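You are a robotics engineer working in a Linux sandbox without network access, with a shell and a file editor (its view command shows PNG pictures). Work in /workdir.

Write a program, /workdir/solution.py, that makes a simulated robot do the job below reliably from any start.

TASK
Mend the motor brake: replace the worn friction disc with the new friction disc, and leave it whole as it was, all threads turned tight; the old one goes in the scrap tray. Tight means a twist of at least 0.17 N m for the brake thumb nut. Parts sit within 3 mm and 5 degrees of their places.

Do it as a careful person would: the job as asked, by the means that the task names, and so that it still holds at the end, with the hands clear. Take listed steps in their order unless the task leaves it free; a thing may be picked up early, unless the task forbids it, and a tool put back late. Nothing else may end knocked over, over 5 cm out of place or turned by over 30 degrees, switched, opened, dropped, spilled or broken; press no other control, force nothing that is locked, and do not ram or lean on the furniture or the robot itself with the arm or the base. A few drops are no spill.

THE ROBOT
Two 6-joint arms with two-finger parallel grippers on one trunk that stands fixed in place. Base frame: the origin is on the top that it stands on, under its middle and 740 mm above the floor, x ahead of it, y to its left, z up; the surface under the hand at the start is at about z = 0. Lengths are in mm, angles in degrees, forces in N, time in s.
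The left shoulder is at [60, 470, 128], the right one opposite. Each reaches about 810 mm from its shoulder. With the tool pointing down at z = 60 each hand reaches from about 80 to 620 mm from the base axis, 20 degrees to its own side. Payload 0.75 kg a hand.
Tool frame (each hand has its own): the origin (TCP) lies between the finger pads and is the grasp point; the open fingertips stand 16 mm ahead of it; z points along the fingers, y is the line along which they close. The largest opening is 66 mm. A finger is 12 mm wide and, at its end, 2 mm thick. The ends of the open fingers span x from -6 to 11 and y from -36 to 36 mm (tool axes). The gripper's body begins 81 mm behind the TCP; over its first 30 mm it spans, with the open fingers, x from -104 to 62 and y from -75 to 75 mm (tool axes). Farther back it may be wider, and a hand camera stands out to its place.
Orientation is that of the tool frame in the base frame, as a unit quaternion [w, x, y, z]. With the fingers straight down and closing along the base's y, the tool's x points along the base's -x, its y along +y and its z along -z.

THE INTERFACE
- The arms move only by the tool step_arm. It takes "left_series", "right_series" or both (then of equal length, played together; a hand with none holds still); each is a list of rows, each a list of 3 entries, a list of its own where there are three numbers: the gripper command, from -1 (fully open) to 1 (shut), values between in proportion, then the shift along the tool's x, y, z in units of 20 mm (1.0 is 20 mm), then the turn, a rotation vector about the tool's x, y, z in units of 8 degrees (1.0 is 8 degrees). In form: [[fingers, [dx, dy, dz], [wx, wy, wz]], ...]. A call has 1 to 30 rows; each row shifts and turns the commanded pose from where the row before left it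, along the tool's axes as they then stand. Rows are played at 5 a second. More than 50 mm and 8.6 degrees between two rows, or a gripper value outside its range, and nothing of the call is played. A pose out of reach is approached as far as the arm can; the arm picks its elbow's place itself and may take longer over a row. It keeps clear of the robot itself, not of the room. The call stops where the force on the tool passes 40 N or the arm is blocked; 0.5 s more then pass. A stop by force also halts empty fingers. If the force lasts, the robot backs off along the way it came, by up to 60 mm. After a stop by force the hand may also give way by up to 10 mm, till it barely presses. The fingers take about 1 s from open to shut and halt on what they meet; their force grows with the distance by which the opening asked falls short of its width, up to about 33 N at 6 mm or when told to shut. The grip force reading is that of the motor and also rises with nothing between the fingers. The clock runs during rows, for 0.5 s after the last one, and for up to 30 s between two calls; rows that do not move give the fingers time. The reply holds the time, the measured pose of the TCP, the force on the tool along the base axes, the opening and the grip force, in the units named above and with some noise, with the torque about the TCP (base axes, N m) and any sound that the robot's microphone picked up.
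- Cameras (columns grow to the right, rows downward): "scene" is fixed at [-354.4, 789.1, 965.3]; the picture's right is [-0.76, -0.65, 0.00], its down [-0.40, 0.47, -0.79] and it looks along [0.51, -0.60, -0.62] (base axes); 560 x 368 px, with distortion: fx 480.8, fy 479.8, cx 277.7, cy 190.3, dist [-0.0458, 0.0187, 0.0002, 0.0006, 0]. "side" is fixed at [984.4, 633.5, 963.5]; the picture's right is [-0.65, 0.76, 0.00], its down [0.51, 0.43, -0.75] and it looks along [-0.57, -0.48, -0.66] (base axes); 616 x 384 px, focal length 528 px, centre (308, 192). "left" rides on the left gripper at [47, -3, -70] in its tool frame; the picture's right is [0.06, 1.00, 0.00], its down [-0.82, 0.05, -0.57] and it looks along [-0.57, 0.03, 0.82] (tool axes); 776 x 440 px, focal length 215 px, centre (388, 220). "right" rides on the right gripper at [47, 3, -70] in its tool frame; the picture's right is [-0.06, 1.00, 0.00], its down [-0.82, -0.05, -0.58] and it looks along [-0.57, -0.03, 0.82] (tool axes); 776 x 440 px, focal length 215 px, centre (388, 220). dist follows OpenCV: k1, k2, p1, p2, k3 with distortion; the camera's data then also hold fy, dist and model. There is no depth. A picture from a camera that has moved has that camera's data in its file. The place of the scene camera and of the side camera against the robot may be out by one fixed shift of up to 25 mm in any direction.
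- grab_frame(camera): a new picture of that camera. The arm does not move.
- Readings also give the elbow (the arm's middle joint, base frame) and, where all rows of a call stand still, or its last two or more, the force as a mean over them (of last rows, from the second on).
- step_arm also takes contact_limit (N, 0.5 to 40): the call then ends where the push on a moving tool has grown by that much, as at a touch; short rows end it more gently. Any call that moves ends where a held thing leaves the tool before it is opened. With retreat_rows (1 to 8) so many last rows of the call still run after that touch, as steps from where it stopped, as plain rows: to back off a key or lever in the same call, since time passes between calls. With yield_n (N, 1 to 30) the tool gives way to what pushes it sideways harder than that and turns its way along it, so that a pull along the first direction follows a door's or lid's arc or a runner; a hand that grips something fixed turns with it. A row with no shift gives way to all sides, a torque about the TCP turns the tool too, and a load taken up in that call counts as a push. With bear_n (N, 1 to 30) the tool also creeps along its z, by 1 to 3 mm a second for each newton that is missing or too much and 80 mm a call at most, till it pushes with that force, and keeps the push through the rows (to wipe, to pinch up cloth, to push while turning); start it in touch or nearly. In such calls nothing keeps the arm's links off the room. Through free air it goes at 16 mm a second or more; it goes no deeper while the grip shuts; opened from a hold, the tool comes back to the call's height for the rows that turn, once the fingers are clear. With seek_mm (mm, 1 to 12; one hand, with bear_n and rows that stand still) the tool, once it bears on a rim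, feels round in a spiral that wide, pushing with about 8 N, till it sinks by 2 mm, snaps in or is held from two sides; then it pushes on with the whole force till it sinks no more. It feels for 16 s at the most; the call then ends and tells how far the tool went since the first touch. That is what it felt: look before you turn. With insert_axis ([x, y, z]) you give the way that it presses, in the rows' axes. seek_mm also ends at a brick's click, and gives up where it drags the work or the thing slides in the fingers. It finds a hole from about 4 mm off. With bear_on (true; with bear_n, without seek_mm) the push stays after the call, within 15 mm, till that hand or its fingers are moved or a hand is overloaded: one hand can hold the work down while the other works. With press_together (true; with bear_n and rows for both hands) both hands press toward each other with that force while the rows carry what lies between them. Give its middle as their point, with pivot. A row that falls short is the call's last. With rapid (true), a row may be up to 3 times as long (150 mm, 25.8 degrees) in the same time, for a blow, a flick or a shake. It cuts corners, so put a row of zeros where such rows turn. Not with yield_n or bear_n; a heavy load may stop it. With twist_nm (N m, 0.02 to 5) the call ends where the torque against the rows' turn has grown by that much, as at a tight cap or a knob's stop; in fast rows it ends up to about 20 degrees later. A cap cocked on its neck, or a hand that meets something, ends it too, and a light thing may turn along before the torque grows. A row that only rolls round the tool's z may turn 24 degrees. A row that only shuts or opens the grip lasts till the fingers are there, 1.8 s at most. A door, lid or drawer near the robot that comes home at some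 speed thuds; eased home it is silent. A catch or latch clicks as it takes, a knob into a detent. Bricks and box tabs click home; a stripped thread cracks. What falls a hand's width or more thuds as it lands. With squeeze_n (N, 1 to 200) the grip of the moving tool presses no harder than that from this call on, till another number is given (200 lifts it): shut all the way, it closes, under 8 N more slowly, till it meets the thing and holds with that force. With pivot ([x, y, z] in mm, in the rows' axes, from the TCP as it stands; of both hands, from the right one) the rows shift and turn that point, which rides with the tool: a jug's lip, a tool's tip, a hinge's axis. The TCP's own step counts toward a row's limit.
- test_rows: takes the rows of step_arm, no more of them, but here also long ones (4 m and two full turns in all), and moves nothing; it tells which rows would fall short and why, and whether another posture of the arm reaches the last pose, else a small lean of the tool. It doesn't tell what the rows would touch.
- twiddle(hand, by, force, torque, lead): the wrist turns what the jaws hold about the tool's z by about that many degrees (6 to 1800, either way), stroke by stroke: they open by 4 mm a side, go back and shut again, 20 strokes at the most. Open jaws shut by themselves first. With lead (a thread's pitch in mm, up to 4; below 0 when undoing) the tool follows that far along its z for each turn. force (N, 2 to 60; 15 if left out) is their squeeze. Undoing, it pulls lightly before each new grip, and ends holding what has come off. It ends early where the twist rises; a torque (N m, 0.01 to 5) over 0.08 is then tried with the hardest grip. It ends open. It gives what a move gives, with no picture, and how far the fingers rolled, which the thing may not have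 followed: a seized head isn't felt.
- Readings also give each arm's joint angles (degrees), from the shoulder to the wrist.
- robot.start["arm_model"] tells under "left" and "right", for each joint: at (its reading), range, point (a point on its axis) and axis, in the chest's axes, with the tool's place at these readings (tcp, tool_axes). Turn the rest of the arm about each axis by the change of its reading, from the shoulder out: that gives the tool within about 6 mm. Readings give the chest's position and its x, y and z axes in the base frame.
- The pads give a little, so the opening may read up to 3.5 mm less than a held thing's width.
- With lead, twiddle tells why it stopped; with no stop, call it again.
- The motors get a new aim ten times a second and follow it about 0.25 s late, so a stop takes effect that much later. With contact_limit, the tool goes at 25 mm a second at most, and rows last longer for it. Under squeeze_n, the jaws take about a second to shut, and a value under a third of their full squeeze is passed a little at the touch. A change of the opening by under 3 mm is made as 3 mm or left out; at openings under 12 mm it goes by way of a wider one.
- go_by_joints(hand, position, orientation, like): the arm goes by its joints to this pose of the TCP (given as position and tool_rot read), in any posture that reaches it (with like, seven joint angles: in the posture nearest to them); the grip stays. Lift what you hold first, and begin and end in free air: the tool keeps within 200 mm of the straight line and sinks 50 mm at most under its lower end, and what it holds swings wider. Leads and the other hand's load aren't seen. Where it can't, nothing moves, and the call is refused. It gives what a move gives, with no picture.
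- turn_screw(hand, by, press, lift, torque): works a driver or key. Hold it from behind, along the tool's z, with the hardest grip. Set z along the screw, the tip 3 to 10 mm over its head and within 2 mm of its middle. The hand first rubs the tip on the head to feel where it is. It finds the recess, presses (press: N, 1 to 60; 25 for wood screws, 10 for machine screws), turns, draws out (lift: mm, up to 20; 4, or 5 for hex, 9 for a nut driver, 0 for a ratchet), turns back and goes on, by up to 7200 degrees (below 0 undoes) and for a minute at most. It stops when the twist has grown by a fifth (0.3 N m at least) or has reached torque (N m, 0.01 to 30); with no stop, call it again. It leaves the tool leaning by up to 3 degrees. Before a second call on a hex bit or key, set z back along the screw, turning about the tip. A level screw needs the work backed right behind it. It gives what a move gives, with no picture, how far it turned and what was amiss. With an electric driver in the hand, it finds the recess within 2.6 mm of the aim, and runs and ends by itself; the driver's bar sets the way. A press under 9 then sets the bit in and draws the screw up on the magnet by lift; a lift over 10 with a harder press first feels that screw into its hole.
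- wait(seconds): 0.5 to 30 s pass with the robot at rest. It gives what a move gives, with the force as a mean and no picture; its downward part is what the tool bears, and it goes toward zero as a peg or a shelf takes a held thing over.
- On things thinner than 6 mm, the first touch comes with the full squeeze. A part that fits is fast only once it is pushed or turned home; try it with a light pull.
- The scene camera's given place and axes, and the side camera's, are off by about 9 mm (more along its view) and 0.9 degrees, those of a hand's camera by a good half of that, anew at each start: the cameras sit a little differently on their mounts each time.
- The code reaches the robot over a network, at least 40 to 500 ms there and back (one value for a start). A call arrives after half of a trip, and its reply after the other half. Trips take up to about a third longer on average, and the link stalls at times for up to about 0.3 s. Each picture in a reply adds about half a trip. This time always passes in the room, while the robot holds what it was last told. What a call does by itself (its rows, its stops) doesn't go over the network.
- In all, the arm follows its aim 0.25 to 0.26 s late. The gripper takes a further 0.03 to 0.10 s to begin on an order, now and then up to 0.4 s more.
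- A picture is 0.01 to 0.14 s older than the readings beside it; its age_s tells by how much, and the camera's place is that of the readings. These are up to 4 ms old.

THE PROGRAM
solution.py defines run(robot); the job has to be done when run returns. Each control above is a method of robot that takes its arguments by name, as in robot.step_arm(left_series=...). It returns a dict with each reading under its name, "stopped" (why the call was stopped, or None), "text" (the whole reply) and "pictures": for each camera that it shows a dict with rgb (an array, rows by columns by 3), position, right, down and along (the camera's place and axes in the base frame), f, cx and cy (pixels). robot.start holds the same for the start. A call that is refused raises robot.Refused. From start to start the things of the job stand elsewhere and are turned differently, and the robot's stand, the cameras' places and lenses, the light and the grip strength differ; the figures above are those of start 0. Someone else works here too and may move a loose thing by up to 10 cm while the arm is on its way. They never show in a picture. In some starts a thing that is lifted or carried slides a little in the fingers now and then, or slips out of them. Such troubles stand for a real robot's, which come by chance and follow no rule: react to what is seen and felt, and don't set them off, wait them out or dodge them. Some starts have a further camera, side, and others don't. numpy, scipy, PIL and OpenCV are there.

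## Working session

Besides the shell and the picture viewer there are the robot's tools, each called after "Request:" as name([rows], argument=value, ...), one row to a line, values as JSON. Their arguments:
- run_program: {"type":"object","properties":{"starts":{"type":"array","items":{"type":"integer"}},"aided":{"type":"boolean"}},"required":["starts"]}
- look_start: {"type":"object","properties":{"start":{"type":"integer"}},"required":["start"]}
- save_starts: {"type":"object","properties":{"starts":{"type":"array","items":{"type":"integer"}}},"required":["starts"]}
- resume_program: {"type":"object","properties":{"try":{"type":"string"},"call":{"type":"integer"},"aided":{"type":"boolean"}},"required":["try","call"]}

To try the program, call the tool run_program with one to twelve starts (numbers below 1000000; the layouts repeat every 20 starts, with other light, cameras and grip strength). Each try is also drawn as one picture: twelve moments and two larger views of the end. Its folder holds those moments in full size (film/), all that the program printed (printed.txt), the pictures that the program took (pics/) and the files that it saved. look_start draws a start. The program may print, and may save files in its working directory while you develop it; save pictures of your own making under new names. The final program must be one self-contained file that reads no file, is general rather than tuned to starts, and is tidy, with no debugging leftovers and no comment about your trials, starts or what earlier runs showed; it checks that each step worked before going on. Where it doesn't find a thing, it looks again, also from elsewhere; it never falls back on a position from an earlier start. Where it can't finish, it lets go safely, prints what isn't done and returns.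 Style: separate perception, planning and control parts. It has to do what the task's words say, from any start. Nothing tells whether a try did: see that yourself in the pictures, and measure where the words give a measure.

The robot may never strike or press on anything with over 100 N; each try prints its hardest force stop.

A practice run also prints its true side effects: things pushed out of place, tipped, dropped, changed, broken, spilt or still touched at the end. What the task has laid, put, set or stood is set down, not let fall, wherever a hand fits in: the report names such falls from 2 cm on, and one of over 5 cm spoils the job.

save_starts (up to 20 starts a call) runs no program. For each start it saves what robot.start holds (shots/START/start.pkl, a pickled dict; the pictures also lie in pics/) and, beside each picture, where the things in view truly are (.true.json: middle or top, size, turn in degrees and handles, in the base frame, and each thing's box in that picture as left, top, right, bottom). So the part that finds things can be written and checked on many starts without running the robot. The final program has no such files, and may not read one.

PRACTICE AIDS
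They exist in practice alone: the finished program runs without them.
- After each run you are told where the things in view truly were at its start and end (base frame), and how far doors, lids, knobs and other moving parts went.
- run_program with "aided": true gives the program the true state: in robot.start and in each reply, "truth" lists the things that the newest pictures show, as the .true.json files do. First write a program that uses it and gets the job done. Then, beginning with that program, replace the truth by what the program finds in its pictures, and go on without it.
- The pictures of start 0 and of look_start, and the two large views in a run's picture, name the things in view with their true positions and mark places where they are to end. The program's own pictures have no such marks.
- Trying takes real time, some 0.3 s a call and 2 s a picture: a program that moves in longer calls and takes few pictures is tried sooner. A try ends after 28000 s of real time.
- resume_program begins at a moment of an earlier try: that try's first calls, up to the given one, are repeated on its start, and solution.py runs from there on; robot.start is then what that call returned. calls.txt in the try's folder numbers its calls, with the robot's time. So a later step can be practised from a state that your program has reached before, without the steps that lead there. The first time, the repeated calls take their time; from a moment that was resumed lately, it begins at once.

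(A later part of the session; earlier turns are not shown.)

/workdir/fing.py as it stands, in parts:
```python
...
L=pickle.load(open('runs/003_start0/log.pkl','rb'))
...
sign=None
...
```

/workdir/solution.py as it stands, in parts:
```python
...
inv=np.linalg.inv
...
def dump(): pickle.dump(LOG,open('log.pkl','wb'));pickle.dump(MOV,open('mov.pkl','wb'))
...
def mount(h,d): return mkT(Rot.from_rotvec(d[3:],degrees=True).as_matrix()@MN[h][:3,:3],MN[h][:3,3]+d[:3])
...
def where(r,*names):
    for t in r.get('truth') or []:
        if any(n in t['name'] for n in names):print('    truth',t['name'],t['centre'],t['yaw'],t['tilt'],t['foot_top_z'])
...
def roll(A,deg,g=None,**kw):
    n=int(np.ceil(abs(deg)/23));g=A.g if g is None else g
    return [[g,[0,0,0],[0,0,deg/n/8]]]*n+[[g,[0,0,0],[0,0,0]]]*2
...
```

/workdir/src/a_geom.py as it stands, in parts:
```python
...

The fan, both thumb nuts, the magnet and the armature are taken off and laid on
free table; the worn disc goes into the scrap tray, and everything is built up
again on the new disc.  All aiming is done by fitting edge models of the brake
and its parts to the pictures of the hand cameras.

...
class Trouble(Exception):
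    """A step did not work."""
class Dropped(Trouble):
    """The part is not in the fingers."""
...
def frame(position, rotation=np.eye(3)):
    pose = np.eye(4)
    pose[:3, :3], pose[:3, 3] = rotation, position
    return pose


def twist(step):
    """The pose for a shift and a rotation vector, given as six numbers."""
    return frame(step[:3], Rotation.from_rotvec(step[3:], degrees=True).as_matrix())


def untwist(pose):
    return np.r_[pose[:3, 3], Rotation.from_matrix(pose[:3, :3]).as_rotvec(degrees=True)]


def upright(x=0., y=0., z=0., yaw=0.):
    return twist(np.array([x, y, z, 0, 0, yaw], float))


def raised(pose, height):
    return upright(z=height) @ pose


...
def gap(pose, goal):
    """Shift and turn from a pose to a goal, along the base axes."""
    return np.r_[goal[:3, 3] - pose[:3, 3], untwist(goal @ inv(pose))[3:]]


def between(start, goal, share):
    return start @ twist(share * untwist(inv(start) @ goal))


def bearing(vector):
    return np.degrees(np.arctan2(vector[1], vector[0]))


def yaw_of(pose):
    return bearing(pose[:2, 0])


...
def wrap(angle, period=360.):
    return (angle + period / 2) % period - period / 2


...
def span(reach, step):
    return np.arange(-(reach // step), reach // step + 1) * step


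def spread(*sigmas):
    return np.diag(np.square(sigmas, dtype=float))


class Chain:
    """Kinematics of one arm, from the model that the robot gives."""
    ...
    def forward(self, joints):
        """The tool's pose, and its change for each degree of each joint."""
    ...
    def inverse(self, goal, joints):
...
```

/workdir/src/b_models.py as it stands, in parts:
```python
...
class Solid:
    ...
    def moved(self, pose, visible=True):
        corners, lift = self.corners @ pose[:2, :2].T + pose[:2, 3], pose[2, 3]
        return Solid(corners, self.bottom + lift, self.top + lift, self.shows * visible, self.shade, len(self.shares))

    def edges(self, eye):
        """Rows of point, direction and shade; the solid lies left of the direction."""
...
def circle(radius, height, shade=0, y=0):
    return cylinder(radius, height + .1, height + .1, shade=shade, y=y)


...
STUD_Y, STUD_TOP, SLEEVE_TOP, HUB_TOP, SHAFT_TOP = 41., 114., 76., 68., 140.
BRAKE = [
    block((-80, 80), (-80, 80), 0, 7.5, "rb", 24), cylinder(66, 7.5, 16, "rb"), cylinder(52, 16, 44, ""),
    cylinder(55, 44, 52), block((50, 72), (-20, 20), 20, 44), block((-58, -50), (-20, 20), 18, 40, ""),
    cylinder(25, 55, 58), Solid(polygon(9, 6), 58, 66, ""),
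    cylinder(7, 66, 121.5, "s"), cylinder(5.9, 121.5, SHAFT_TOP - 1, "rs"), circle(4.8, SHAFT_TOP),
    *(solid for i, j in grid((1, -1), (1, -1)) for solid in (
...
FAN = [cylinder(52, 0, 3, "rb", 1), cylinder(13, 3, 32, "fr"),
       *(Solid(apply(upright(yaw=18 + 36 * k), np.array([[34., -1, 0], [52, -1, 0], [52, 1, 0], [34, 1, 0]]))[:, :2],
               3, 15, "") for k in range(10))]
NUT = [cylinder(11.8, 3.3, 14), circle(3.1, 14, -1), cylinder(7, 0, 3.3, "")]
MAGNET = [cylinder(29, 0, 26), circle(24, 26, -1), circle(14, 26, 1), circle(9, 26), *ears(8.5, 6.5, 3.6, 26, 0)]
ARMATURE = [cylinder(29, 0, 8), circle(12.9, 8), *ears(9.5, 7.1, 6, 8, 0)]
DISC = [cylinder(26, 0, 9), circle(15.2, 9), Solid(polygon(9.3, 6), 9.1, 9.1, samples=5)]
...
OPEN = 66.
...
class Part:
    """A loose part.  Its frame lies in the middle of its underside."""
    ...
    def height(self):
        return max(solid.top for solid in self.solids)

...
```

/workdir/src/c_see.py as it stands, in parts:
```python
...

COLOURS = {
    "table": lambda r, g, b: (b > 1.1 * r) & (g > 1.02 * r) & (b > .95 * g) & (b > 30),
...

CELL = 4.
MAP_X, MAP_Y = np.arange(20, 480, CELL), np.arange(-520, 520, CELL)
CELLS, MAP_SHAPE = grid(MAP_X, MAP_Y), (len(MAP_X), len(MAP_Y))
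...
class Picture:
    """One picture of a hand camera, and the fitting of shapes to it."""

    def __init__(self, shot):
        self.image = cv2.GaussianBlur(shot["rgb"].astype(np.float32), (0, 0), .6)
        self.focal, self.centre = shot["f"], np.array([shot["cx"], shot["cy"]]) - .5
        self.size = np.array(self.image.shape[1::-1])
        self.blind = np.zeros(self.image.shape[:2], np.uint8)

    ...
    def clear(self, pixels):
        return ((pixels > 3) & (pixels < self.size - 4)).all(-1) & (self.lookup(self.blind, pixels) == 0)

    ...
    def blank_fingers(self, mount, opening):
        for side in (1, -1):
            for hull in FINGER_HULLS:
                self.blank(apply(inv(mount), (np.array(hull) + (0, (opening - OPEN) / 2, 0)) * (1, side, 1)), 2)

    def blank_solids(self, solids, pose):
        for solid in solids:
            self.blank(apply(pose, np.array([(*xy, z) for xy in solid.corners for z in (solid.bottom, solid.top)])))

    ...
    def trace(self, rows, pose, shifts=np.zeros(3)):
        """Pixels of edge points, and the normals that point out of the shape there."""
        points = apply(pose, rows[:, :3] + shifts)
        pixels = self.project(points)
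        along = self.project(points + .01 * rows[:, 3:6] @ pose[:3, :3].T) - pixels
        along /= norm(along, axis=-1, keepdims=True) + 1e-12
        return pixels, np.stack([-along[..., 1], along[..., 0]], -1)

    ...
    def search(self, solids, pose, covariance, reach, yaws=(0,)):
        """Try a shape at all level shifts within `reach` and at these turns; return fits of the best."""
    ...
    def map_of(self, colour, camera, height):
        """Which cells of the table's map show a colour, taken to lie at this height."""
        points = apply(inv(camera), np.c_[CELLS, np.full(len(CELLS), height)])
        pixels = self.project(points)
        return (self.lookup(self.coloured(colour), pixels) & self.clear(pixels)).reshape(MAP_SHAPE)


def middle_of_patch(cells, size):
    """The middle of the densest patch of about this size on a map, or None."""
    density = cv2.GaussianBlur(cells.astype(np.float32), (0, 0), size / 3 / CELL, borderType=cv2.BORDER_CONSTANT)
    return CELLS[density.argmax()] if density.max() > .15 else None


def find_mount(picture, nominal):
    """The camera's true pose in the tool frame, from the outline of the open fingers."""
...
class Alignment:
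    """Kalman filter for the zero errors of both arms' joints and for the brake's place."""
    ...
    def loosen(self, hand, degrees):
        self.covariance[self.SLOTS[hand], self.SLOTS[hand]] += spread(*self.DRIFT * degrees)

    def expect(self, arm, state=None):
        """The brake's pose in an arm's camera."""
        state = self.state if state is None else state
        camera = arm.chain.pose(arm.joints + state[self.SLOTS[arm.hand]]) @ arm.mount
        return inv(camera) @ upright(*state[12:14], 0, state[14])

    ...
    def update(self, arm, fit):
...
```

View /workdir/v/a.png

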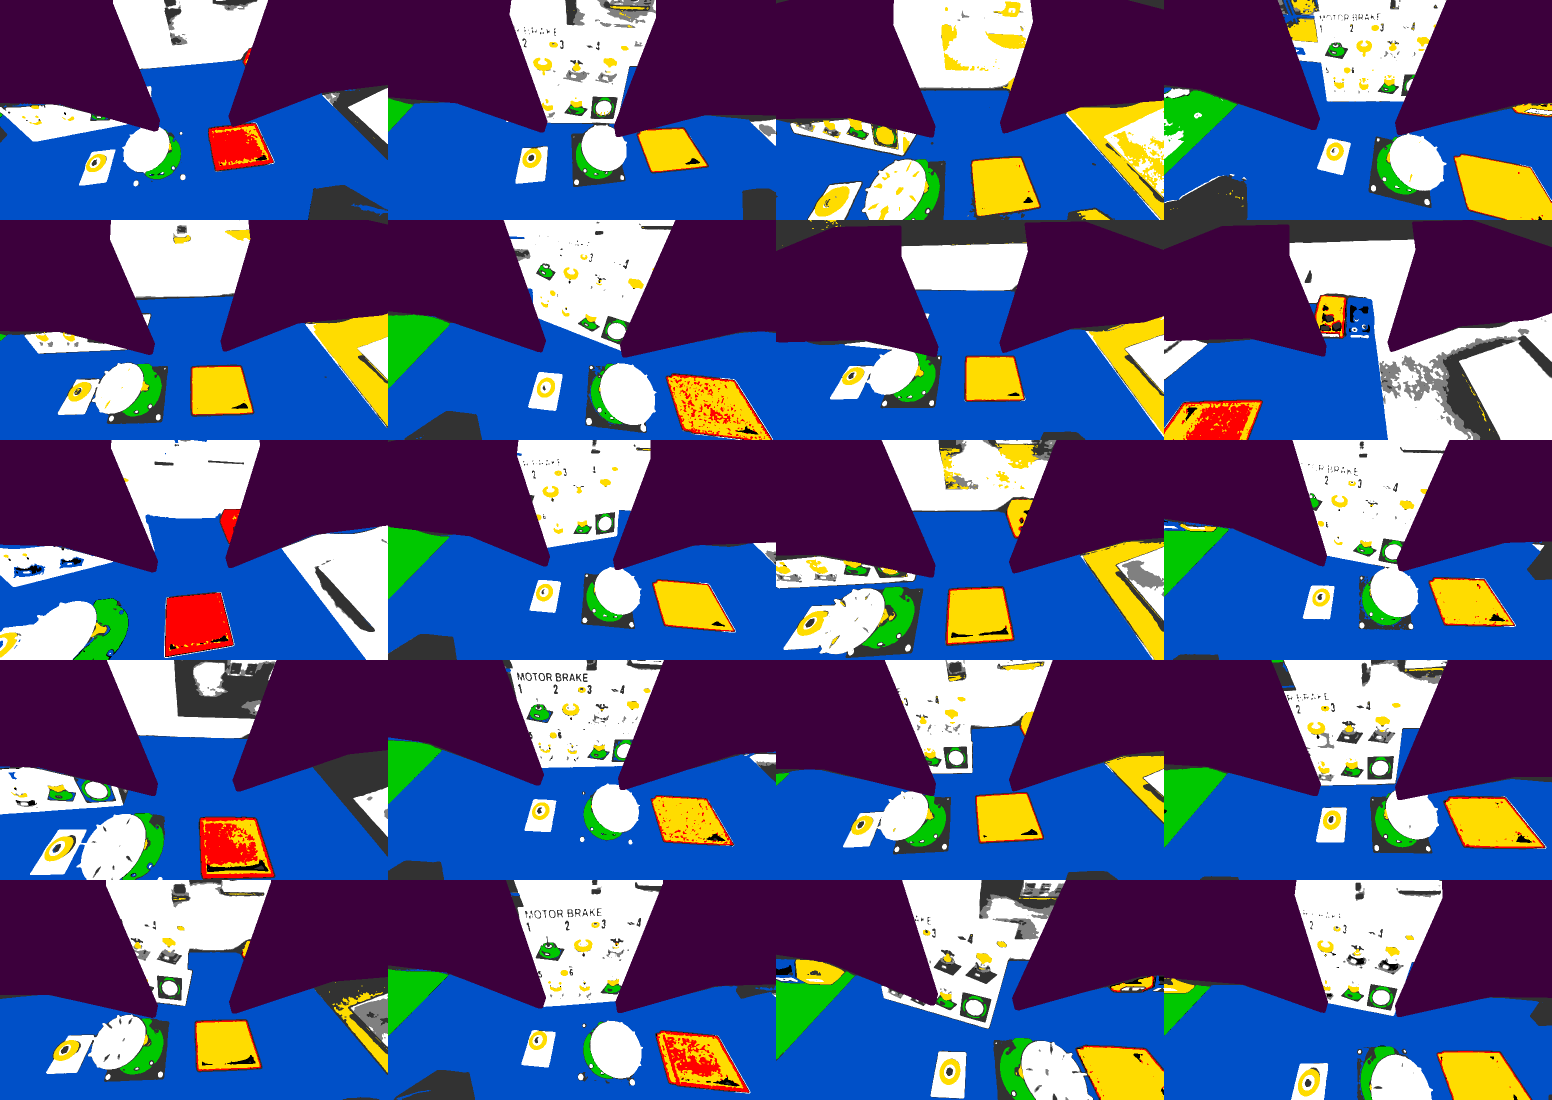

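```bash
cd /workdir/src; python3 - <<'E'
s=open('c_see.py').read()
a=s.index('COLOURS = {');b=s.index('CELL = 4.')
s=s[:a]+'''TABLE_COLOUR = np.array([100., 121., 137.])
COLOURS = {
    "table": lambda r, g, b: (b > 1.22 * r) & (g > 1.1 * r) & (b > 1.04 * g) & (b > 40),
    "green": lambda r, g, b: (g > 1.3 * r) & (g > 1.12 * b) & (g > 20),
    "red": lambda r, g, b: (r > 1.7 * g) & (r > 1.7 * b) & (r > 40),
    "yellow": lambda r, g, b: (r > 1.2 * b) & (g > 1.08 * b) & (.85 * g < r) & (r < 1.7 * g) & (r > 25),
    "white": lambda r, g, b: (np.minimum(r, b) > 110) & (b < 1.15 * r) & (r < 1.25 * b),
    "grey": lambda r, g, b: (b < 1.24 * r) & (r < 1.2 * b) & (g < 1.16 * r),
    "dark": lambda r, g, b: (np.maximum(g, b) < 130) & (b < 1.2 * r + 5) & (r < 1.6 * g + 5),
}
'''+s[b:]
s=s.replace('''    def __init__(self, shot):
        self.image = cv2.GaussianBlur(shot["rgb"].astype(np.float32), (0, 0), .6)''','''    def __init__(self, shot, gains=(1, 1, 1)):
        self.image = cv2.GaussianBlur((shot["rgb"] * gains).astype(np.float32), (0, 0), .6)''')
s=s.replace('''

def middle_of_patch''','''
    def white_balance(self):
        """Gains that give the table, which fills most of the view, its usual colour."""
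        colours = self.image[self.blind == 0]
        bluish = colours[(colours[:, 2] > 1.08 * colours[:, 0]) & (colours[:, 2] > 50)]
        gains = TABLE_COLOUR / np.median(bluish, 0)
        return gains / gains.mean()


def middle_of_patch''')
open('c_see.py','w').write(s)
E
cat > d_plan.py <<'E'
# ---------------------------------------------------------------------------
# Planning
# ---------------------------------------------------------------------------

DOWN = np.diag([-1., 1., -1.])
PINCH = np.array([1.5, 0, 12])   # where the pads hold a part, in the tool frame
WRIST, ARM_REACH = 200., 588.    # wrist behind the TCP; farthest useful wrist from the shoulder
TILTS = (0, 8, 14, 20, 26, 32)
CLEAR = 166.                     # height at which things pass over the assembled brake


def hand_pose(position, heading, tilt=0.):
    """Fingers down, camera behind them as seen along `heading`, wrist leaning back by `tilt`."""
    return upright(*position, heading) @ twist(np.array([0, 0, 0, 0, -tilt, 0.])) @ frame((0, 0, 0), DOWN)


def grasp_of(part, heading, tilt):
    """The tool's pose in the frame of a part that it grips."""
    return hand_pose((0, 0, part.pinch), heading, tilt) @ frame(-PINCH * (part.solids is not NUT, 1, 1))


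def heading_of(tool):
    return yaw_of(tool @ upright(yaw=90)) - 90


def outward(chain, position):
    """The heading from an arm's shoulder to a place."""
    return bearing(position[:2] - chain.shoulder[:2])


def stretch(chain, positions, heading, tilt):
    """Distance from the shoulder to the wrist, with the TCP at these positions."""
    heading, tilt = np.radians(heading), np.radians(tilt)
    back = np.stack(np.broadcast_arrays(-np.cos(heading) * np.sin(tilt), -np.sin(heading) * np.sin(tilt), np.cos(tilt)), -1)
    return norm(positions + WRIST * back - chain.shoulder, axis=-1)


def nearest_turn(wanted, base, period):
    """The angle nearest to `wanted` among `base` and its repeats; `wanted` itself with no period."""
    return wanted + wrap(base - wanted, period) if period else wanted


E
cat > e_ctl.py <<'E'
# ---------------------------------------------------------------------------
# Control
# ---------------------------------------------------------------------------

STILL = [[0., 0., 0.], [0., 0., 0.]]


class Arm:
    """One arm with its gripper and camera.

    A soft joint stops short of its aim by an angle that depends on the way it
    was moving.  Every move leads each joint by that angle and learns it anew.
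    """

    def __init__(self, robot, hand, alignment):
        self.robot, self.hand, self.alignment = robot, hand, alignment
        self.side = 1 if hand == "left" else -1
        self.chain = Chain(robot.start, hand)
        self.take(robot.start)
        self.command, self.aim = self.reading, self.joints
        self.lead = {1: np.array([.15, .6, .1, .15, .5, .4]), -1: np.array([-.15, -1., -.8, .1, .1, -.1])}
        self.fingers = -1.
        shot = robot.start["pictures"][hand]
        axes = Rotation.from_matrix(np.transpose([shot["right"], shot["down"], shot["along"]]))
        self.mount = inv(self.reading) @ frame(shot["position"], axes.as_matrix())
        self.gains = np.ones(3)
        self.held = self.hold = None   # the part in the fingers, and its pose in the tool frame
        self.travelled = 0.

    def take(self, reply):
        def read(key):
            return np.array(reply[f"{self.hand}_{key}"], float)

        self.reading = frame(read("position"), Rotation.from_quat(np.roll(read("tool_rot"), -1)).as_matrix())
        self.force, self.torque, self.width = read("ft_force"), read("ft_torque"), float(read("width"))
        self.stopped = reply["stopped"]
        joints = read("joint angles")[Chain.MOVING]
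        pose, jacobian = self.chain.forward(joints)
        self.joints = joints + np.linalg.solve(jacobian.T @ jacobian + 3 * np.eye(6), jacobian.T @ gap(pose, self.reading))

    @property
    def tool(self):
        return self.chain.pose(self.joints + self.alignment.offsets(self.hand))

    @property
    def camera(self):
        return self.tool @ self.mount

    def picture(self):
        picture = Picture(self.robot.grab_frame(camera=self.hand)["pictures"][self.hand], self.gains)
        picture.blank_fingers(self.mount, self.width)
        return picture

    def play(self, steps, **options):
        """Play rows of (fingers, step in the tool frame)."""
        for first in range(0, len(steps), 30):
            batch = steps[first:first + 30]
            rows = [[fingers, (step[:3] / 20).tolist(), (step[3:] / 8).tolist()] for fingers, step in batch]
            self.take(self.robot.step_arm(**{self.hand + "_series": rows}, **options))
            for self.fingers, step in batch:
                self.command = self.command @ twist(step)
            if self.stopped:
                self.command = self.reading
                break
        self.aim = self.chain.inverse(self.command, self.joints)

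    def follow(self, aims, **options):
        poses = [self.command] + [self.chain.pose(aim) for aim in aims]
        self.play([(self.fingers, untwist(inv(a) @ b).round(6)) for a, b in zip(poses, poses[1:])], **options)

    def go(self, *goals, step=25., free=True, **options):
        """Move the tool in straight lines; `free` says that it will touch nothing."""
        offsets = self.alignment.offsets(self.hand)
        start, joints, anchor, aim = self.tool, self.joints, self.joints, self.aim
        way, aims = np.zeros(6), []
        for goal in goals:
            error = gap(start, goal)
            self.travelled += norm(error[:3]) + 3 * norm(error[3:])
            count = int(max(norm(error[:3]) / step, norm(error[3:]) / 6)) + 1
            for share in np.arange(1, count + 1) / count:
                joints = self.chain.inverse(between(start, goal, share), joints + offsets) - offsets
                moves = abs(joints - anchor) > .05
                way, anchor = np.where(moves, np.sign(joints - anchor), way), np.where(moves, joints, anchor)
                aim = np.where(way == 0, aim, joints + np.where(way > 0, self.lead[1], self.lead[-1]))
                aims.append(aim)
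            start = goal
        if norm(gap(self.chain.pose(joints + offsets), start)) > 2:
            raise Trouble(f"the {self.hand} arm cannot reach {start[:3, 3].round()}")
        before = self.joints
        eased = [np.where(way == 0, aim, joints + (self.lead[1] + self.lead[-1]) / 2)] if free else []
        self.follow(aims + [aim] * 2 + eased, **options)
        if free and self.stopped:
            raise Trouble(f"the {self.hand} arm was stopped: {self.stopped}")
        for joint in np.flatnonzero(way) if free else ():
            lead = self.lead[way[joint]]
            trust = .7 if abs(joints - before)[joint] > 1 else .4
            lead[joint] += trust * (aim[joint] - self.joints[joint] - lead[joint])

    def settle(self, goal, slack=.7, step=20.):
        """Go to a pose and correct what is left over."""
        for _ in range(4):
            self.go(goal, step=step)
            error = gap(self.tool, goal)
            if norm(error[:2]) < slack and abs(error[2]) < 1 + slack and abs(error[3:]).max() < .8:
                break

    def ease(self):
        """Stop pushing, and stay."""
        self.follow([self.joints + (self.lead[1] + self.lead[-1]) / 2])

    def open(self, opening):
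        self.play([(1 - 2 * opening / OPEN, np.zeros(6))] * 2)

    def shut(self, squeeze=200):
        self.play([(1., np.zeros(6))] * 2, squeeze_n=squeeze)

    def roll_rows(self, fingers, angle, rate=23.):
        count = int(abs(angle) / rate) + 1
        return [(fingers, np.array([0, 0, 0, 0, 0, angle / count]))] * count + [(fingers, np.zeros(6))] * 2

    def rise(self, height):
        """Lift the tool straight up to at least this height."""
        tool = self.tool
        if tool[2, 3] < height - 3:
            self.go(raised(tool, height - tool[2, 3]))


E
cat > f_job.py <<'E'
# ---------------------------------------------------------------------------
# The job
# ---------------------------------------------------------------------------

class Job:
    def __init__(self, robot):
        self.alignment = Alignment()
        self.arms = [Arm(robot, hand, self.alignment) for hand in ("left", "right")]
        self.fan = Part("fan", FAN, upright(z=122), 26, 18, 0, "white", 20)
        self.nuts = [Part("thumb nut", NUT, upright(y=y, z=102), 24, 8.5, 0, "yellow", 7.5) for y in (STUD_Y, -STUD_Y)]
        self.magnet = Part("magnet", MAGNET, upright(z=76), 58, 14, 180, "yellow", 26.5)
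        self.armature = Part("armature", ARMATURE, upright(z=67), 58, 5.5, 180, "grey", 21)
        self.worn = Part("worn disc", DISC, upright(z=58), 52, 5.5, 60, "dark", 21)
        self.new = Part("new disc", DISC, upright(z=58), 52, 5.5, 60, "yellow", 21, "table")
        self.parts = [self.fan, *self.nuts, self.magnet, self.armature, self.worn, self.new]
        self.tray = None

    @property
    def brake(self):
        return self.alignment.brake

    def brake_solids(self, with_parts=True):
        return BRAKE + [solid.moved(part.seat, with_parts)
                        for part in self.parts if part.place == "brake" for solid in part.solids]

    def look(self, arm):
        picture = arm.picture()
        if arm.held:
            fit = picture.fit(arm.held.solids, inv(arm.mount) @ arm.hold, spread(2, 2, 3, 1.5, 1.5, 3), (9, 7, 5, 4, 3, 2, 2))
            note('held',arm.held.name,fit.quality,gap(arm.hold,arm.mount@fit.pose));show(arm.held.solids,fit.pose,picture)
            if fit.quality > .5:
                arm.hold = arm.mount @ fit.pose
            picture.blank_solids(arm.held.solids, inv(arm.mount) @ arm.hold)
        self.alignment.loosen(arm.hand, .04 + min(.3, arm.travelled / 1500))
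        arm.travelled = 0.
        solids, expected, doubt = self.brake_solids(not arm.held), self.alignment.expect(arm), self.alignment.doubt(arm)
        fit = picture.fit(solids, expected, doubt)
        if fit.quality < .6:
            fit = picture.search(solids, expected, doubt, 40)[0]
        before=arm.tool;show(solids,fit.pose,picture)
        if fit.quality > .5:
            self.alignment.update(arm, fit)
        note('look',arm.hand,fit.quality,gap(before,arm.tool),'off',self.alignment.offsets(arm.hand),self.alignment.state[12:])
        return picture

    def rest(self, arm):
        arm.rise(CLEAR + 16)
        arm.go(hand_pose((225, 320 * arm.side, 300), 0), step=35)

    def survey(self):
        pictures = []
        for arm in self.arms:
            arm.go(hand_pose((225, 320 * arm.side, arm.tool[2, 3]), 0), step=35)
            shot = arm.robot.grab_frame(camera=arm.hand)["pictures"][arm.hand]
            arm.mount, quality = find_mount(Picture(shot), arm.mount)
            picture = arm.picture()
            arm.gains = picture.white_balance()
            pictures.append(arm.picture())
            note('mount',quality,arm.gains)
        for arm, picture in zip(self.arms, pictures):
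            middle = middle_of_patch(picture.map_of("green", arm.camera, 30) & (abs(MAP_Y) < 300), 120)
            first = arm is self.arms[0]
            if first:
                self.alignment.state[12:14] = middle
            expected = inv(arm.camera) @ upright(*middle, 0, self.alignment.state[14])
            fit = picture.search(self.brake_solids(), expected, spread(15, 15, 15, 3, 3, 5), 60, np.arange(-90, 90, 10) if first else span(8, 4))[0]
            self.alignment.update(arm, fit);show(self.brake_solids(),fit.pose,picture)
            note('brake',middle,fit.quality,self.alignment.state)
        arm, picture = self.arms[0], pictures[0]
        middle = middle_of_patch(picture.map_of("yellow", arm.camera, 21) & (norm(CELLS - self.brake[:2, 3], axis=1) > 130).reshape(MAP_SHAPE) & (MAP_X < self.brake[0, 3] + 60)[:, None], 40)
        self.new.pose = upright(*middle, 12)
        arm, picture = self.arms[1], pictures[1]
        self.tray = upright(*middle_of_patch(picture.map_of("red", arm.camera, 25), 150))
        note('disc',middle,'tray',self.tray[:2,3])

    def hover(self, arm, goal, height):
        """Travel above everything to a place over a tool pose, then sink to `height` over it."""
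        lowest = CLEAR + (arm.hold[2, 3] + 3 if arm.held else 16)
        top = max(lowest, goal[2, 3] + height)
        tool = arm.tool
        ways = [raised(tool, lowest - tool[2, 3])] if tool[2, 3] < lowest - 3 else []
        arm.go(*ways, raised(goal, top - goal[2, 3]), raised(goal, height), step=22 if arm.held else 30)

    def find(self, arm, part, reach):
        picture = arm.picture()
        yaws = np.arange(-30, 31, 10) if part.period and reach > 5 else (0,)
        fit = picture.search(part.solids, inv(arm.camera) @ part.pose, spread(6, 6, 4, .6, .6, 8), reach, yaws)[0]
        show(part.solids,fit.pose,picture);note('find',part.name,fit.quality,gap(part.pose,arm.camera@fit.pose))
        pose = arm.camera @ fit.pose
        part.pose = upright(*pose[:3, 3], yaw_of(pose))

    def grip(self, arm, part, pose):
        arm.shut()
        note('grip',part.name,arm.width)
        if abs(arm.width - part.width + 1.5) > 2.5:
            raise Dropped(f"the fingers missed the {part.name}")
        arm.held, arm.hold, part.place = part, inv(arm.tool) @ pose, "hand"
        arm.hold[1, 3] = 0

    def pick(self, arm, part, tilt=0):
        heading = nearest_turn(outward(arm.chain, part.pose[:3, 3]), yaw_of(part.pose) + 90, part.period)
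        self.hover(arm, part.pose @ grasp_of(part, heading - yaw_of(part.pose), tilt), 70)
        self.find(arm, part, 25)
        grasp = grasp_of(part, nearest_turn(heading - yaw_of(part.pose), 90, part.period), tilt)
        arm.go(raised(part.pose @ grasp, part.height - part.pinch + 14))
        self.find(arm, part, 4)
        arm.open(part.opening)
        arm.settle(part.pose @ grasp, 1., 8)
        self.grip(arm, part, part.pose)
        arm.go(raised(arm.tool, 25), step=8)

    def release(self, arm, lift=30):
        part = arm.held
        arm.ease()
        pose = arm.tool @ arm.hold
        arm.open(part.opening)
        arm.held = None
        arm.go(raised(arm.tool, lift), step=10)
        arm.open(OPEN)
        return pose

    def put(self, arm, spot, floor=0.):
        part = arm.held
        pose = arm.tool @ arm.hold
        goal = upright(*spot, floor, yaw_of(pose) + wrap(outward(arm.chain, np.array(spot)) - heading_of(arm.tool))) @ inv(arm.hold)
        self.hover(arm, goal, 30)
        arm.go(raised(goal, 8), step=8)
        for depth in (1, -4, -9, -14):
            before = arm.tool[2, 3]
            arm.go(raised(goal, depth), step=3, free=False)
            note('put',depth,gap(goal,arm.tool),arm.force)
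            if before - arm.tool[2, 3] < 1.5:
                break
        pose = self.release(arm)
        part.place, part.pose = "table", upright(*pose[:2, 3], floor, yaw_of(pose))
        self.find(arm, part, 10)

    def over_seat(self, arm, part, tilt=0):
        heading = nearest_turn(outward(arm.chain, self.brake[:3, 3]) - yaw_of(self.brake), 90, 180)
        grasp = grasp_of(part, heading, tilt)
        self.hover(arm, self.brake @ part.seat @ grasp, CLEAR + 6 - part.seat[2, 3] - part.pinch)
        self.look(arm)
        arm.go(raised(self.brake @ part.seat @ grasp, part.height - part.pinch + 14))
        self.look(arm)
        arm.open(part.opening)
        return grasp

    def take_off(self, arm, part, tilt=0):
        grasp = self.over_seat(arm, part, tilt)
        arm.settle(self.brake @ part.seat @ grasp, step=8)
        self.grip(arm, part, self.brake @ part.seat)
        goal = self.brake @ part.seat @ inv(arm.hold)
        arm.go(raised(goal, SHAFT_TOP + 18 - part.seat[2, 3]), step=6, free=False)
        note('lifted',gap(goal,arm.tool),arm.force)
        self.look(arm)

    def strokes(self, arm, nut, grasp, way, count, height, squeeze=200):
        opened = 1 - 2 * (nut.width + 10) / OPEN
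        arm.settle(raised(self.brake @ nut.seat @ grasp @ upright(yaw=-52 * way), height), step=8)
        for k in range(count):
            arm.play([(1., np.zeros(6))] + arm.roll_rows(1., 104 * way), squeeze_n=squeeze)
            note('stroke',arm.torque[2],(arm.aim-arm.joints)[5],arm.width,(arm.tool[:3,3]-(self.brake@nut.seat@grasp)[:3,3]),arm.force)
            arm.play([(opened, np.zeros(6))] + arm.roll_rows(opened, -104 * way))

    def unscrew(self, arm, nut):
        grasp = self.over_seat(arm, nut)
        for k in range(7):
            self.strokes(arm, nut, grasp, -1, 3, .85 * k)
        pose = raised(self.brake @ nut.seat, 5.5)
        arm.settle(pose @ grasp)
        self.grip(arm, nut, pose)
        arm.go(raised(pose @ grasp, 22), step=5, free=False)
        note('lifted',gap(pose@grasp,arm.tool),arm.force)
        self.look(arm)

    def seat_goal(self, arm, height):
        part = arm.held
        yaw = nearest_turn(self.heading - yaw_of(self.brake) - heading_of(inv(arm.hold)), 0, part.period)
        return raised(self.brake @ part.seat @ upright(yaw=yaw), height) @ inv(arm.hold)

    def insert(self, arm, stops, depths):
        part = arm.held
        self.heading = nearest_turn(outward(arm.chain, self.brake[:3, 3]), yaw_of(self.brake) + 90, 180)
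        self.hover(arm, self.seat_goal(arm, 0), CLEAR - part.seat[2, 3])
        self.look(arm)
        for stop in stops:
            arm.go(self.seat_goal(arm, stop + 6 - part.seat[2, 3]), step=6)
            self.look(arm)
            arm.go(self.seat_goal(arm, stop - part.seat[2, 3]), step=3)
            note('stop',stop,gap(self.seat_goal(arm, stop - part.seat[2, 3]),arm.tool),arm.force)
        for depth in depths:
            arm.go(self.seat_goal(arm, depth), step=3, free=False)
            note('depth',depth,gap(self.seat_goal(arm, 0),arm.tool),arm.force,arm.stopped)
        self.look(arm)
        note('seated',gap(self.seat_goal(arm, 0),arm.tool))
        self.release(arm, 20)
        part.place = "brake"
        self.look(arm)

    def mend(self):
        left, right = self.arms
        self.survey()
        self.take_off(left, self.fan);self.put(left, (160, 160))
        self.unscrew(left, self.nuts[0]);self.put(left, (200, 300));self.rest(left)
        self.unscrew(right, self.nuts[1]);self.put(right, (170, -230));self.rest(right)
        self.take_off(left, self.magnet);self.put(left, (300, 330));self.rest(left)
        self.take_off(right, self.armature);self.put(right, (155, -120))
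        self.take_off(right, self.worn);self.put(right, self.tray[:2, 3], 5);self.rest(right)
        mark('bare')
        self.pick(left, self.new);self.insert(left, (146, 72), (8, 2, -3, -8));self.rest(left);mark('disc')
        self.pick(right, self.armature);self.insert(right, (146, 118, 80), (8, 2, -3, -8));self.rest(right);mark('armature')
        self.pick(left, self.magnet);self.insert(left, (146, 118), (36, 30, 20, 10, 2, -3, -8));mark('magnet')
        for arm, nut in zip(self.arms, self.nuts):
            self.pick(arm, nut);self.insert(arm, (118,), (10, 5, 0, -4));mark('nut on')
            grasp = self.over_seat(arm, nut)
            for k in range(8):
                self.strokes(arm, nut, grasp, 1, 3, max(0, 5.5 - .85 * k), 8)
            arm.open(34);self.rest(arm);mark('nut')
        self.pick(left, self.fan);self.insert(left, (144,), (14, 8, 2, -3, -8, -13, -18, -23));self.rest(left);mark('fan')


def run(robot):
    Job(robot).mend()
E
cat > z_dev.py <<'E'


# ---- development hooks
import pickle,os,traceback
np.set_printoptions(precision=2,suppress=True,linewidth=220)
DEV=dict(n=0,calls=0,t=0,truth=None,pics=[],mov=[],job=None,last=None)
NOTES=open('notes.txt','w')
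def note(*a):
    print('%d|%.0f'%(DEV['calls'],DEV['t']),*[('%.2f'%x if isinstance(x,(float,np.floating)) else x) for x in a],file=NOTES,flush=True)
def show(solids,pose,picture):
    rows=picture.edges(solids,pose);u,_=picture.trace(rows,pose);DEV['pics'][picture.idx]['fits'].append((u[picture.clear(u)].astype(np.float32),pose))
def mark(tag):
    note('MARK',tag)
    for t in DEV['truth'] or []:
        if 'centre' in t and 'leaflet' not in t['name']:note('     ',t['name'],t['centre'],t['yaw'],t['tilt'])
    j=DEV['job'];rb=[a.robot for a in j.arms]
    for a in j.arms:a.robot=None
    st={k:v for k,v in j.__dict__.items()}
    DEV.setdefault('marks',{})[DEV['calls']]=(tag,dict(state=j.alignment.state,cov=j.alignment.covariance,tray=j.tray,arms=[{k:(v.copy() if hasattr(v,'copy') else v) if k!='lead' else {d:x.copy() for d,x in v.items()} for k,v in a.__dict__.items() if k not in('robot','alignment','chain','held')} for a in j.arms],parts=[(p.place,p.pose) for p in j.parts]))
    for a,r in zip(j.arms,rb):a.robot=r
class Spy:
    def __init__(s,r):s.r=r;s.start=r.start;s.Refused=r.Refused
    def __getattr__(s,n):
        def f(**k):
            o=getattr(s.r,n)(**k);DEV['calls']+=1;DEV['t']=o.get('time_s',DEV['t']);DEV['truth']=o.get('truth',DEV['truth'])
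            if n=='grab_frame':
                p=o['pictures'][k['camera']];DEV['pics'].append(dict(call=DEV['calls'],hand=k['camera'],png=cv2.imencode('.png',p['rgb'])[1],fits=[],truth=o.get('truth')))
            else:
                if o['stopped']:note('STOPPED',o['stopped'])
                for l in o['text'].split('\n'):
                    if any(w in l.lower() for w in('sound','heard','click','thud','crack')):note('TEXT',l)
            return o
        return f
_pinit=Picture.__init__
def _pi(s,*a,**k):_pinit(s,*a,**k);s.idx=len(DEV['pics'])-1
Picture.__init__=_pi
_apic=Arm.picture
def _ap(s):
    p=_apic(s);DEV['pics'][-1].update(tool=s.tool,mount=s.mount,width=s.width,gains=s.gains,joints=s.joints,brake=s.alignment.brake,held=s.held and s.held.name,hold=s.hold);note('pic',p.idx,s.hand,s.tool[:3,3]);return p
Arm.picture=_ap
_follow=Arm.follow
def _fo(s,aims,**k):
    q0=s.joints;_follow(s,aims,**k);DEV['mov'].append(dict(call=DEV['calls'],hand=s.hand,q0=q0,aims=np.array(aims),q=s.joints,F=s.force,T=s.torque,held=s.held and s.held.name,lead={d:x.copy() for d,x in s.lead.items()}))
Arm.follow=_fo
_jinit=Job.__init__
def _ji(s,r):_jinit(s,r);DEV['job']=s
Job.__init__=_ji
_run=run
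def run(robot):
    try:_run(Spy(robot))
    except Exception:
        note(traceback.format_exc());print(traceback.format_exc()[-600:])
    finally:
        pickle.dump(dict(pics=DEV['pics'],mov=DEV['mov'],marks=DEV.get('marks'),model=robot.start.get('arm_model'),chest=robot.start.get('chest position')),open('dev.pkl','wb'))
E
cd ..; cat > mk.sh <<'E'
#!/bin/bash
cd /workdir/src; cat a_geom.py b_models.py c_see.py d_plan.py e_ctl.py f_job.py z_dev.py $@ > ../solution.py; cd ..; python3 -m py_compile solution.py
E
chmod +x mk.sh; ./mk.sh; cat > mo.py <<'E'
import cv2,numpy as np,pickle,sys,glob
# usage: mo.py run[_start] idx,.. [k] [x,y,w,h flipped] [cols] [nofit]
a=sys.argv[1].split('_');d=sorted(glob.glob(f'runs/{int(a[0]):03d}_'+(f'start{a[1]}' if len(a)>1 else '*')))[0];L=pickle.load(open(d+'/dev.pkl','rb'))['pics']
k=float(sys.argv[3]) if len(sys.argv)>3 else 1;x,y,w,h=eval(sys.argv[4]) if len(sys.argv)>4 else (0,0,776,440);cols=int(sys.argv[5]) if len(sys.argv)>5 else 2
o=[]
for i in eval('['+sys.argv[2]+']'):
    im=cv2.imdecode(L[i]['png'],1)[::-1,::-1,::-1][y:y+h,x:x+w];im=cv2.resize((255*(im/255.)**.8).astype(np.uint8),None,fx=k,fy=k,interpolation=cv2.INTER_CUBIC)
    for (u,_),c in zip(L[i]['fits'] if len(sys.argv)<7 else [],[(0,0,255),(255,0,255),(0,255,255),(255,255,0)]*9):
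        for p in u:cv2.circle(im,tuple(np.round(((np.array([775-x,439-y])-p+.5)*k-.5)*16).astype(int)),14,c,-1,cv2.LINE_AA,4)
    cv2.putText(im,f'{i}',(4,16),0,.55,(0,255,255),1);o.append(im)
while len(o)%cols:o.append(o[0]*0)
cv2.imwrite('v/a.png',np.vstack([np.hstack(o[i:i+cols]) for i in range(0,len(o),cols)]))
E
```

```text
(no output)
```

Request:
run_program(starts=[0], aided=true)

```text
start 0: the program ran to its end; ended at 1143 s after 556 calls; force stops 0; side effects: none; picture: runs/009_start0/film.png
truly, at the start (base frame, mm): new friction disc middle [295.0, 200.0, 17.0], turned -76.0 degrees; brake armature middle [295.0, 0.0, 71.0], turned -90.0 degrees; brake magnet middle [295.0, 0.0, 89.0], turned -90.0 degrees; brake thumb nut middle [295.0, 41.0, 109.0], turned -90.0 degrees; brake thumb nut middle [295.0, -41.0, 109.0], turned -90.0 degrees; white brake fan middle [295.0, 0.0, 138.0], turned -90.0 degrees; worn friction disc middle [295.0, 0.0, 63.0], turned -90.0 degrees; scrap top [295.0, -250.0, 5.0], turned -90.0 degrees; scrap tray middle [295.0, -250.0, 18.0], turned -90.0 degrees; brake leaflet middle [513.0, 271.0, 133.0], turned -85.0 degrees
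truly, at the end (base frame, mm): new friction disc middle [295.0, 0.0, 63.0], turned -150.0 degrees; brake armature middle [295.0, 0.0, 71.0], turned -90.0 degrees; brake magnet middle [295.0, 0.0, 89.0], turned -90.0 degrees; brake thumb nut middle [295.0, 41.0, 109.0], turned -132.0 degrees; brake thumb nut middle [295.0, -41.0, 109.0], turned -65.0 degrees; white brake fan middle [295.0, 0.0, 138.0], turned -90.0 degrees; worn friction disc middle [291.0, -246.0, 10.0], turned -136.0 degrees; scrap top [295.0, -250.0, 5.0], turned -90.0 degrees; scrap tray middle [295.0, -250.0, 18.0], turned -90.0 degrees; brake leaflet middle [513.0, 271.0, 133.0], turned -85.0 degrees
```

```bash
cd /workdir; grep -v " pic " runs/009_start0/notes.txt | grep -v "      " | awk '/MARK bare/{exit} {print}' | grep -v stroke | cut -c1-170; grep stroke runs/009_start0/notes.txt | head -21
```

```text
4|3 mount 0.93 [1.03 0.98 0.99]
8|6 mount 0.99 [1.02 1.01 0.97]
8|6 brake [292.  52.] 0.90 [ -0.03  -0.27  -0.16   2.01  -0.91   0.09   0.     0.     0.     0.     0.     0.   301.51  -3.33   0.8 ]
8|6 brake [276. -52.] 0.87 [ -0.32  -1.57   0.76   2.01  -0.45  -0.61  -0.62  -1.21   0.19   2.21  -0.83   2.39 294.1    2.19   0.36]
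8|6 disc [288. 216.] tray [ 296. -248.]
10|14 look left 0.96 [ 2.29 -4.13 -9.09  0.43 -0.28 -0.48] off [-0.18 -0.11 -0.08  1.57 -0.82 -1.02] [295.77  -1.22  -0.1 ]
12|16 look left 0.91 [ 0.1  -0.05 -0.05 -0.   -0.02  0.01] off [-0.18 -0.1  -0.09  1.55 -0.83 -1.01] [295.8   -1.16  -0.1 ]
18|26 grip fan 24.80
19|28 TEXT heard: pop
19|28 lifted [ 0.54 -0.95 22.8   1.16  0.66 -0.07] [-4.8  9.7 -8.5]
20|28 held fan 0.85 [-0.23  0.38  0.39 -0.68 -1.81 -0.01]
20|28 look left 0.97 [-0.16  0.04  0.02  0.01  0.04  0.01] off [-0.17 -0.1  -0.09  1.58 -0.8  -1.  ] [295.81  -1.16  -0.1 ]
23|37 put 1 [ 0.93 -0.31  1.4  -0.02 -0.09 -0.05] [ 0.1 -2.9  4.1]
24|39 put -4 [ 0.97 -0.52 -0.6  -0.09 -0.11  0.08] [ 0.4  3.2 10.7]
25|41 put -9 [ 0.98 -0.51 -0.79 -0.16 -0.13  0.08] [-0.6  3.2 27.6]
30|47 find fan 0.92 [-0.02 -0.04 -0.59 -0.22 -0.2  -0.  ]
32|51 look left 0.88 [-0.19 -0.25  0.47 -0.01 -0.08 -0.04] off [-0.11 -0.1  -0.18  1.52 -0.76 -0.98] [295.9   -1.18  -0.12]
34|53 look left 0.86 [-0.27  0.43 -0.18  0.05  0.05  0.05] off [-0.12 -0.16 -0.05  1.54 -0.75 -0.93] [295.79  -1.07  -0.1 ]
94|198 grip thumb nut 22.40
95|200 lifted [-0.35  0.1  20.53  0.16  0.07 -0.19] [-1.5  1.9 -7.6]
96|200 held thumb nut 0.90 [ 0.62  0.17 -1.94 -0.34 -0.23  0.  ]
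96|200 look left 0.80 [ 0.16  0.02  0.79 -0.01 -0.07  0.  ] off [-0.11 -0.19 -0.15  1.48 -0.67 -0.92] [295.8   -1.09  -0.1 ]
99|210 put 1 [ 0.17 -0.57  1.81 -0.17 -0.    0.15] [-0.1 -0.7 13.5]
100|211 put -4 [ 0.32 -1.1   0.82 -0.51 -0.25  0.15] [-4.   3.5 27.7]
105|218 find thumb nut 0.97 [ 0.13  0.45  2.25  0.05 -0.01 -0.  ]
109|229 look right 0.81 [-0.05  4.55 -5.36 -0.03 -0.06  0.37] off [-0.64 -0.71 -0.02  2.11 -1.11  2.46] [298.24   0.24  -0.02]
111|231 look right 0.85 [-0.51 -0.2  -0.24 -0.04  0.    0.03] off [-0.6  -0.77  0.13  2.1  -1.16  2.48] [298.15   0.19  -0.03]
168|363 grip thumb nut 22.40
169|365 lifted [ 0.13  0.4  18.49 -0.42  0.25 -0.08] [-2.3 -3.6 -6.2]
170|365 held thumb nut 0.97 [ 0.78 -0.01 -1.76  0.1  -0.16  0.  ]
170|365 look right 0.78 [ 0.31  0.05 -0.13  0.02 -0.02  0.08] off [-0.62 -0.75  0.12  2.09 -1.2   2.38] [298.15   0.19  -0.03]
173|374 put 1 [-0.28 -1.43  0.65 -0.19 -0.09 -0.08] [0.7 1.6 4.9]
174|376 put -4 [ 0.19 -0.5   0.23  0.11 -0.24 -0.08] [-1.  -5.4 24.1]
179|382 find thumb nut 0.87 [-0.37  0.14  0.25 -0.08 -0.03 -0.  ]
183|393 look left 0.90 [ 0.37 -0.48 -0.78 -0.11  0.05 -0.09] off [-0.47 -0.14 -0.1   1.58 -0.86 -1.28] [298.41   0.02  -0.06]
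185|395 look left 0.85 [-0.31  0.23 -0.04  0.    0.07  0.05] off [-0.47 -0.2   0.02  1.64 -0.88 -1.23] [298.31   0.09  -0.05]
191|404 grip magnet 57.60
192|408 lifted [-0.49  0.9  76.26  0.65  0.46 -0.26] [-10.7  22.4 -12.4]
193|408 held magnet 0.97 [-0.32  0.02 -0.35  0.08 -0.31 -0.04]
193|408 look left 0.94 [ 0.25  0.   -0.17  0.01 -0.04 -0.01] off [-0.48 -0.18  0.03  1.6  -0.92 -1.26] [298.33   0.08  -0.05]
196|418 put 1 [-0.29  0.47  1.35 -0.1   0.05  0.29] [ 0.8 -1.4  1.7]
197|420 put -4 [ 0.75  0.3  -0.42 -0.35 -0.26 -0.25] [-1.8 -1.9 20.5]
198|421 put -9 [ 1.61 -0.45 -0.89 -0.61 -0.64  0.07] [-4.2  3.6 26.8]
203|427 find magnet 0.92 [-0.18  0.43 -0.55 -0.05 -0.1   0.08]
207|436 look right 0.91 [-0.24  0.18  0.04  0.01 -0.   -0.22] off [-0.62 -0.74  0.1   2.1  -1.2   2.62] [298.46   0.15  -0.05]
209|439 look right 0.72 [-0.14  0.44 -0.28 -0.05  0.04  0.17] off [-0.59 -0.59 -0.12  2.1  -1.07  2.48] [298.61   0.23  -0.03]
215|448 grip armature 57.50
216|452 lifted [-1.85 -1.31 93.62  0.23 -0.01  0.23] [ -7.6 -16.   -8.9]
217|452 held armature 0.79 [-0.58 -0.05  0.28  0.44 -0.23 -0.1 ]
217|452 look right 0.92 [ 0.52 -0.11 -0.1  -0.01 -0.07 -0.08] off [-0.61 -0.58 -0.12  2.03 -1.1   2.52] [298.67   0.26  -0.02]
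220|461 put 1 [ 0.41 -0.99  0.5  -0.06 -0.09 -0.13] [-1.  -1.   1.2]
221|463 put -4 [ 0.84 -0.39 -0.98  0.11 -0.16 -0.15] [-0.1  4.1 14.6]
226|468 find armature 0.84 [-0.45  0.04 -2.01  0.32 -0.37 -0.28]
228|473 look right 0.83 [-0.03 -0.3   0.38 -0.04 -0.   -0.05] off [-0.62 -0.62 -0.13  2.01 -1.03  2.55] [298.61   0.23  -0.03]
230|475 look right 0.77 [-0.63  0.36 -1.11  0.02  0.1   0.12] off [-0.58 -0.54 -0.04  2.11 -1.16  2.46] [298.66   0.26  -0.02]
236|485 grip worn disc 50.50
237|489 lifted [-1.1   1.23 98.49 -0.02  0.22  0.03] [ -8.9 -19.8  -7.8]
238|489 held worn disc 0.90 [ 0.42 -0.    0.61 -0.51  0.82 -1.  ]
238|489 look right 0.91 [ 0.49 -0.4   0.57 -0.01 -0.05 -0.05] off [-0.63 -0.57 -0.11  2.06 -1.08  2.46] [298.81   0.33  -0.01]
241|499 put 1 [-0.98 -0.12  0.95 -0.15  0.21 -0.2 ] [ 0.  -0.3  9.4]
242|500 put -4 [ 0.4   1.43  0.62  0.34 -0.3   0.35] [ 1.2  0.8 21.6]
247|506 find worn disc 0.86 [-0.38  0.02  0.42 -0.13  0.2  -0.94]
40|65 stroke -0.06 0.71 22.80 [-0.39  0.34 -0.76] [ 0.2 -0.3  0.4]
42|70 stroke -0.08 0.72 22.40 [-0.09  0.12 -0.24] [ 1.  -2.  -0.6]
44|75 stroke -0.02 0.53 22.40 [-0.27  0.37  0.23] [ 2.  -3.2  0.7]
47|82 stroke -0.08 0.64 22.80 [-0.48  0.33  1.05] [-4.2  8.7  0.2]
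49|88 stroke 0.02 0.45 22.40 [0.03 0.08 1.15] [ 1.3 -1.3  0.8]
51|93 stroke -0.04 0.25 22.40 [-0.48  0.33  1.57] [-4.   6.9  0.4]
54|100 stroke -0.06 0.55 22.80 [-0.4   0.34  2.14] [-1.   1.6  0.4]
56|105 stroke -0.03 0.35 22.40 [-0.39  0.49  2.36] [ 0.4 -0.5  0.6]
58|110 stroke -0.10 0.72 22.40 [0.12 0.08 2.46] [-2.7  5.   0. ]
61|118 stroke -0.05 0.55 22.80 [-0.47  0.6   3.41] [-5.4  8.7 -0.7]
63|124 stroke -0.06 0.38 22.60 [-0.19  0.3   3.95] [ 0.  -0.6  0.9]
65|129 stroke -0.05 0.46 22.40 [-0.01  0.23  3.97] [ 0.2 -1.2  2.3]
68|136 stroke -0.01 0.47 22.40 [-0.48  0.77  4.24] [-3.3  5.4 -0.2]
70|141 stroke -0.06 0.47 22.80 [0.03 0.36 4.62] [-0.8  3.5 -0.5]
72|146 stroke -0.08 0.58 22.30 [0.18 0.04 5.03] [0.4 0.3 1.9]
78|158 stroke -0.05 0.45 22.40 [0.   0.21 4.25] [-0.6  2.4 -0.3]
80|163 stroke -0.10 0.55 22.80 [ 0.43 -0.01  4.28] [ 2.2 -4.8  0.7]
82|169 stroke -0.06 0.55 22.40 [0.22 0.21 4.34] [ 4.2 -6.8  3.4]
85|176 stroke -0.01 0.61 22.40 [0.1  0.21 5.84] [ 2.2 -3.   2.7]
87|182 stroke -0.06 0.58 22.80 [0.09 0.03 6.13] [-0.6  2.2  0. ]
89|188 stroke -0.02 0.38 22.80 [ 0.12 -0.18  6.43] [-2.2  5.  -0.5]
```

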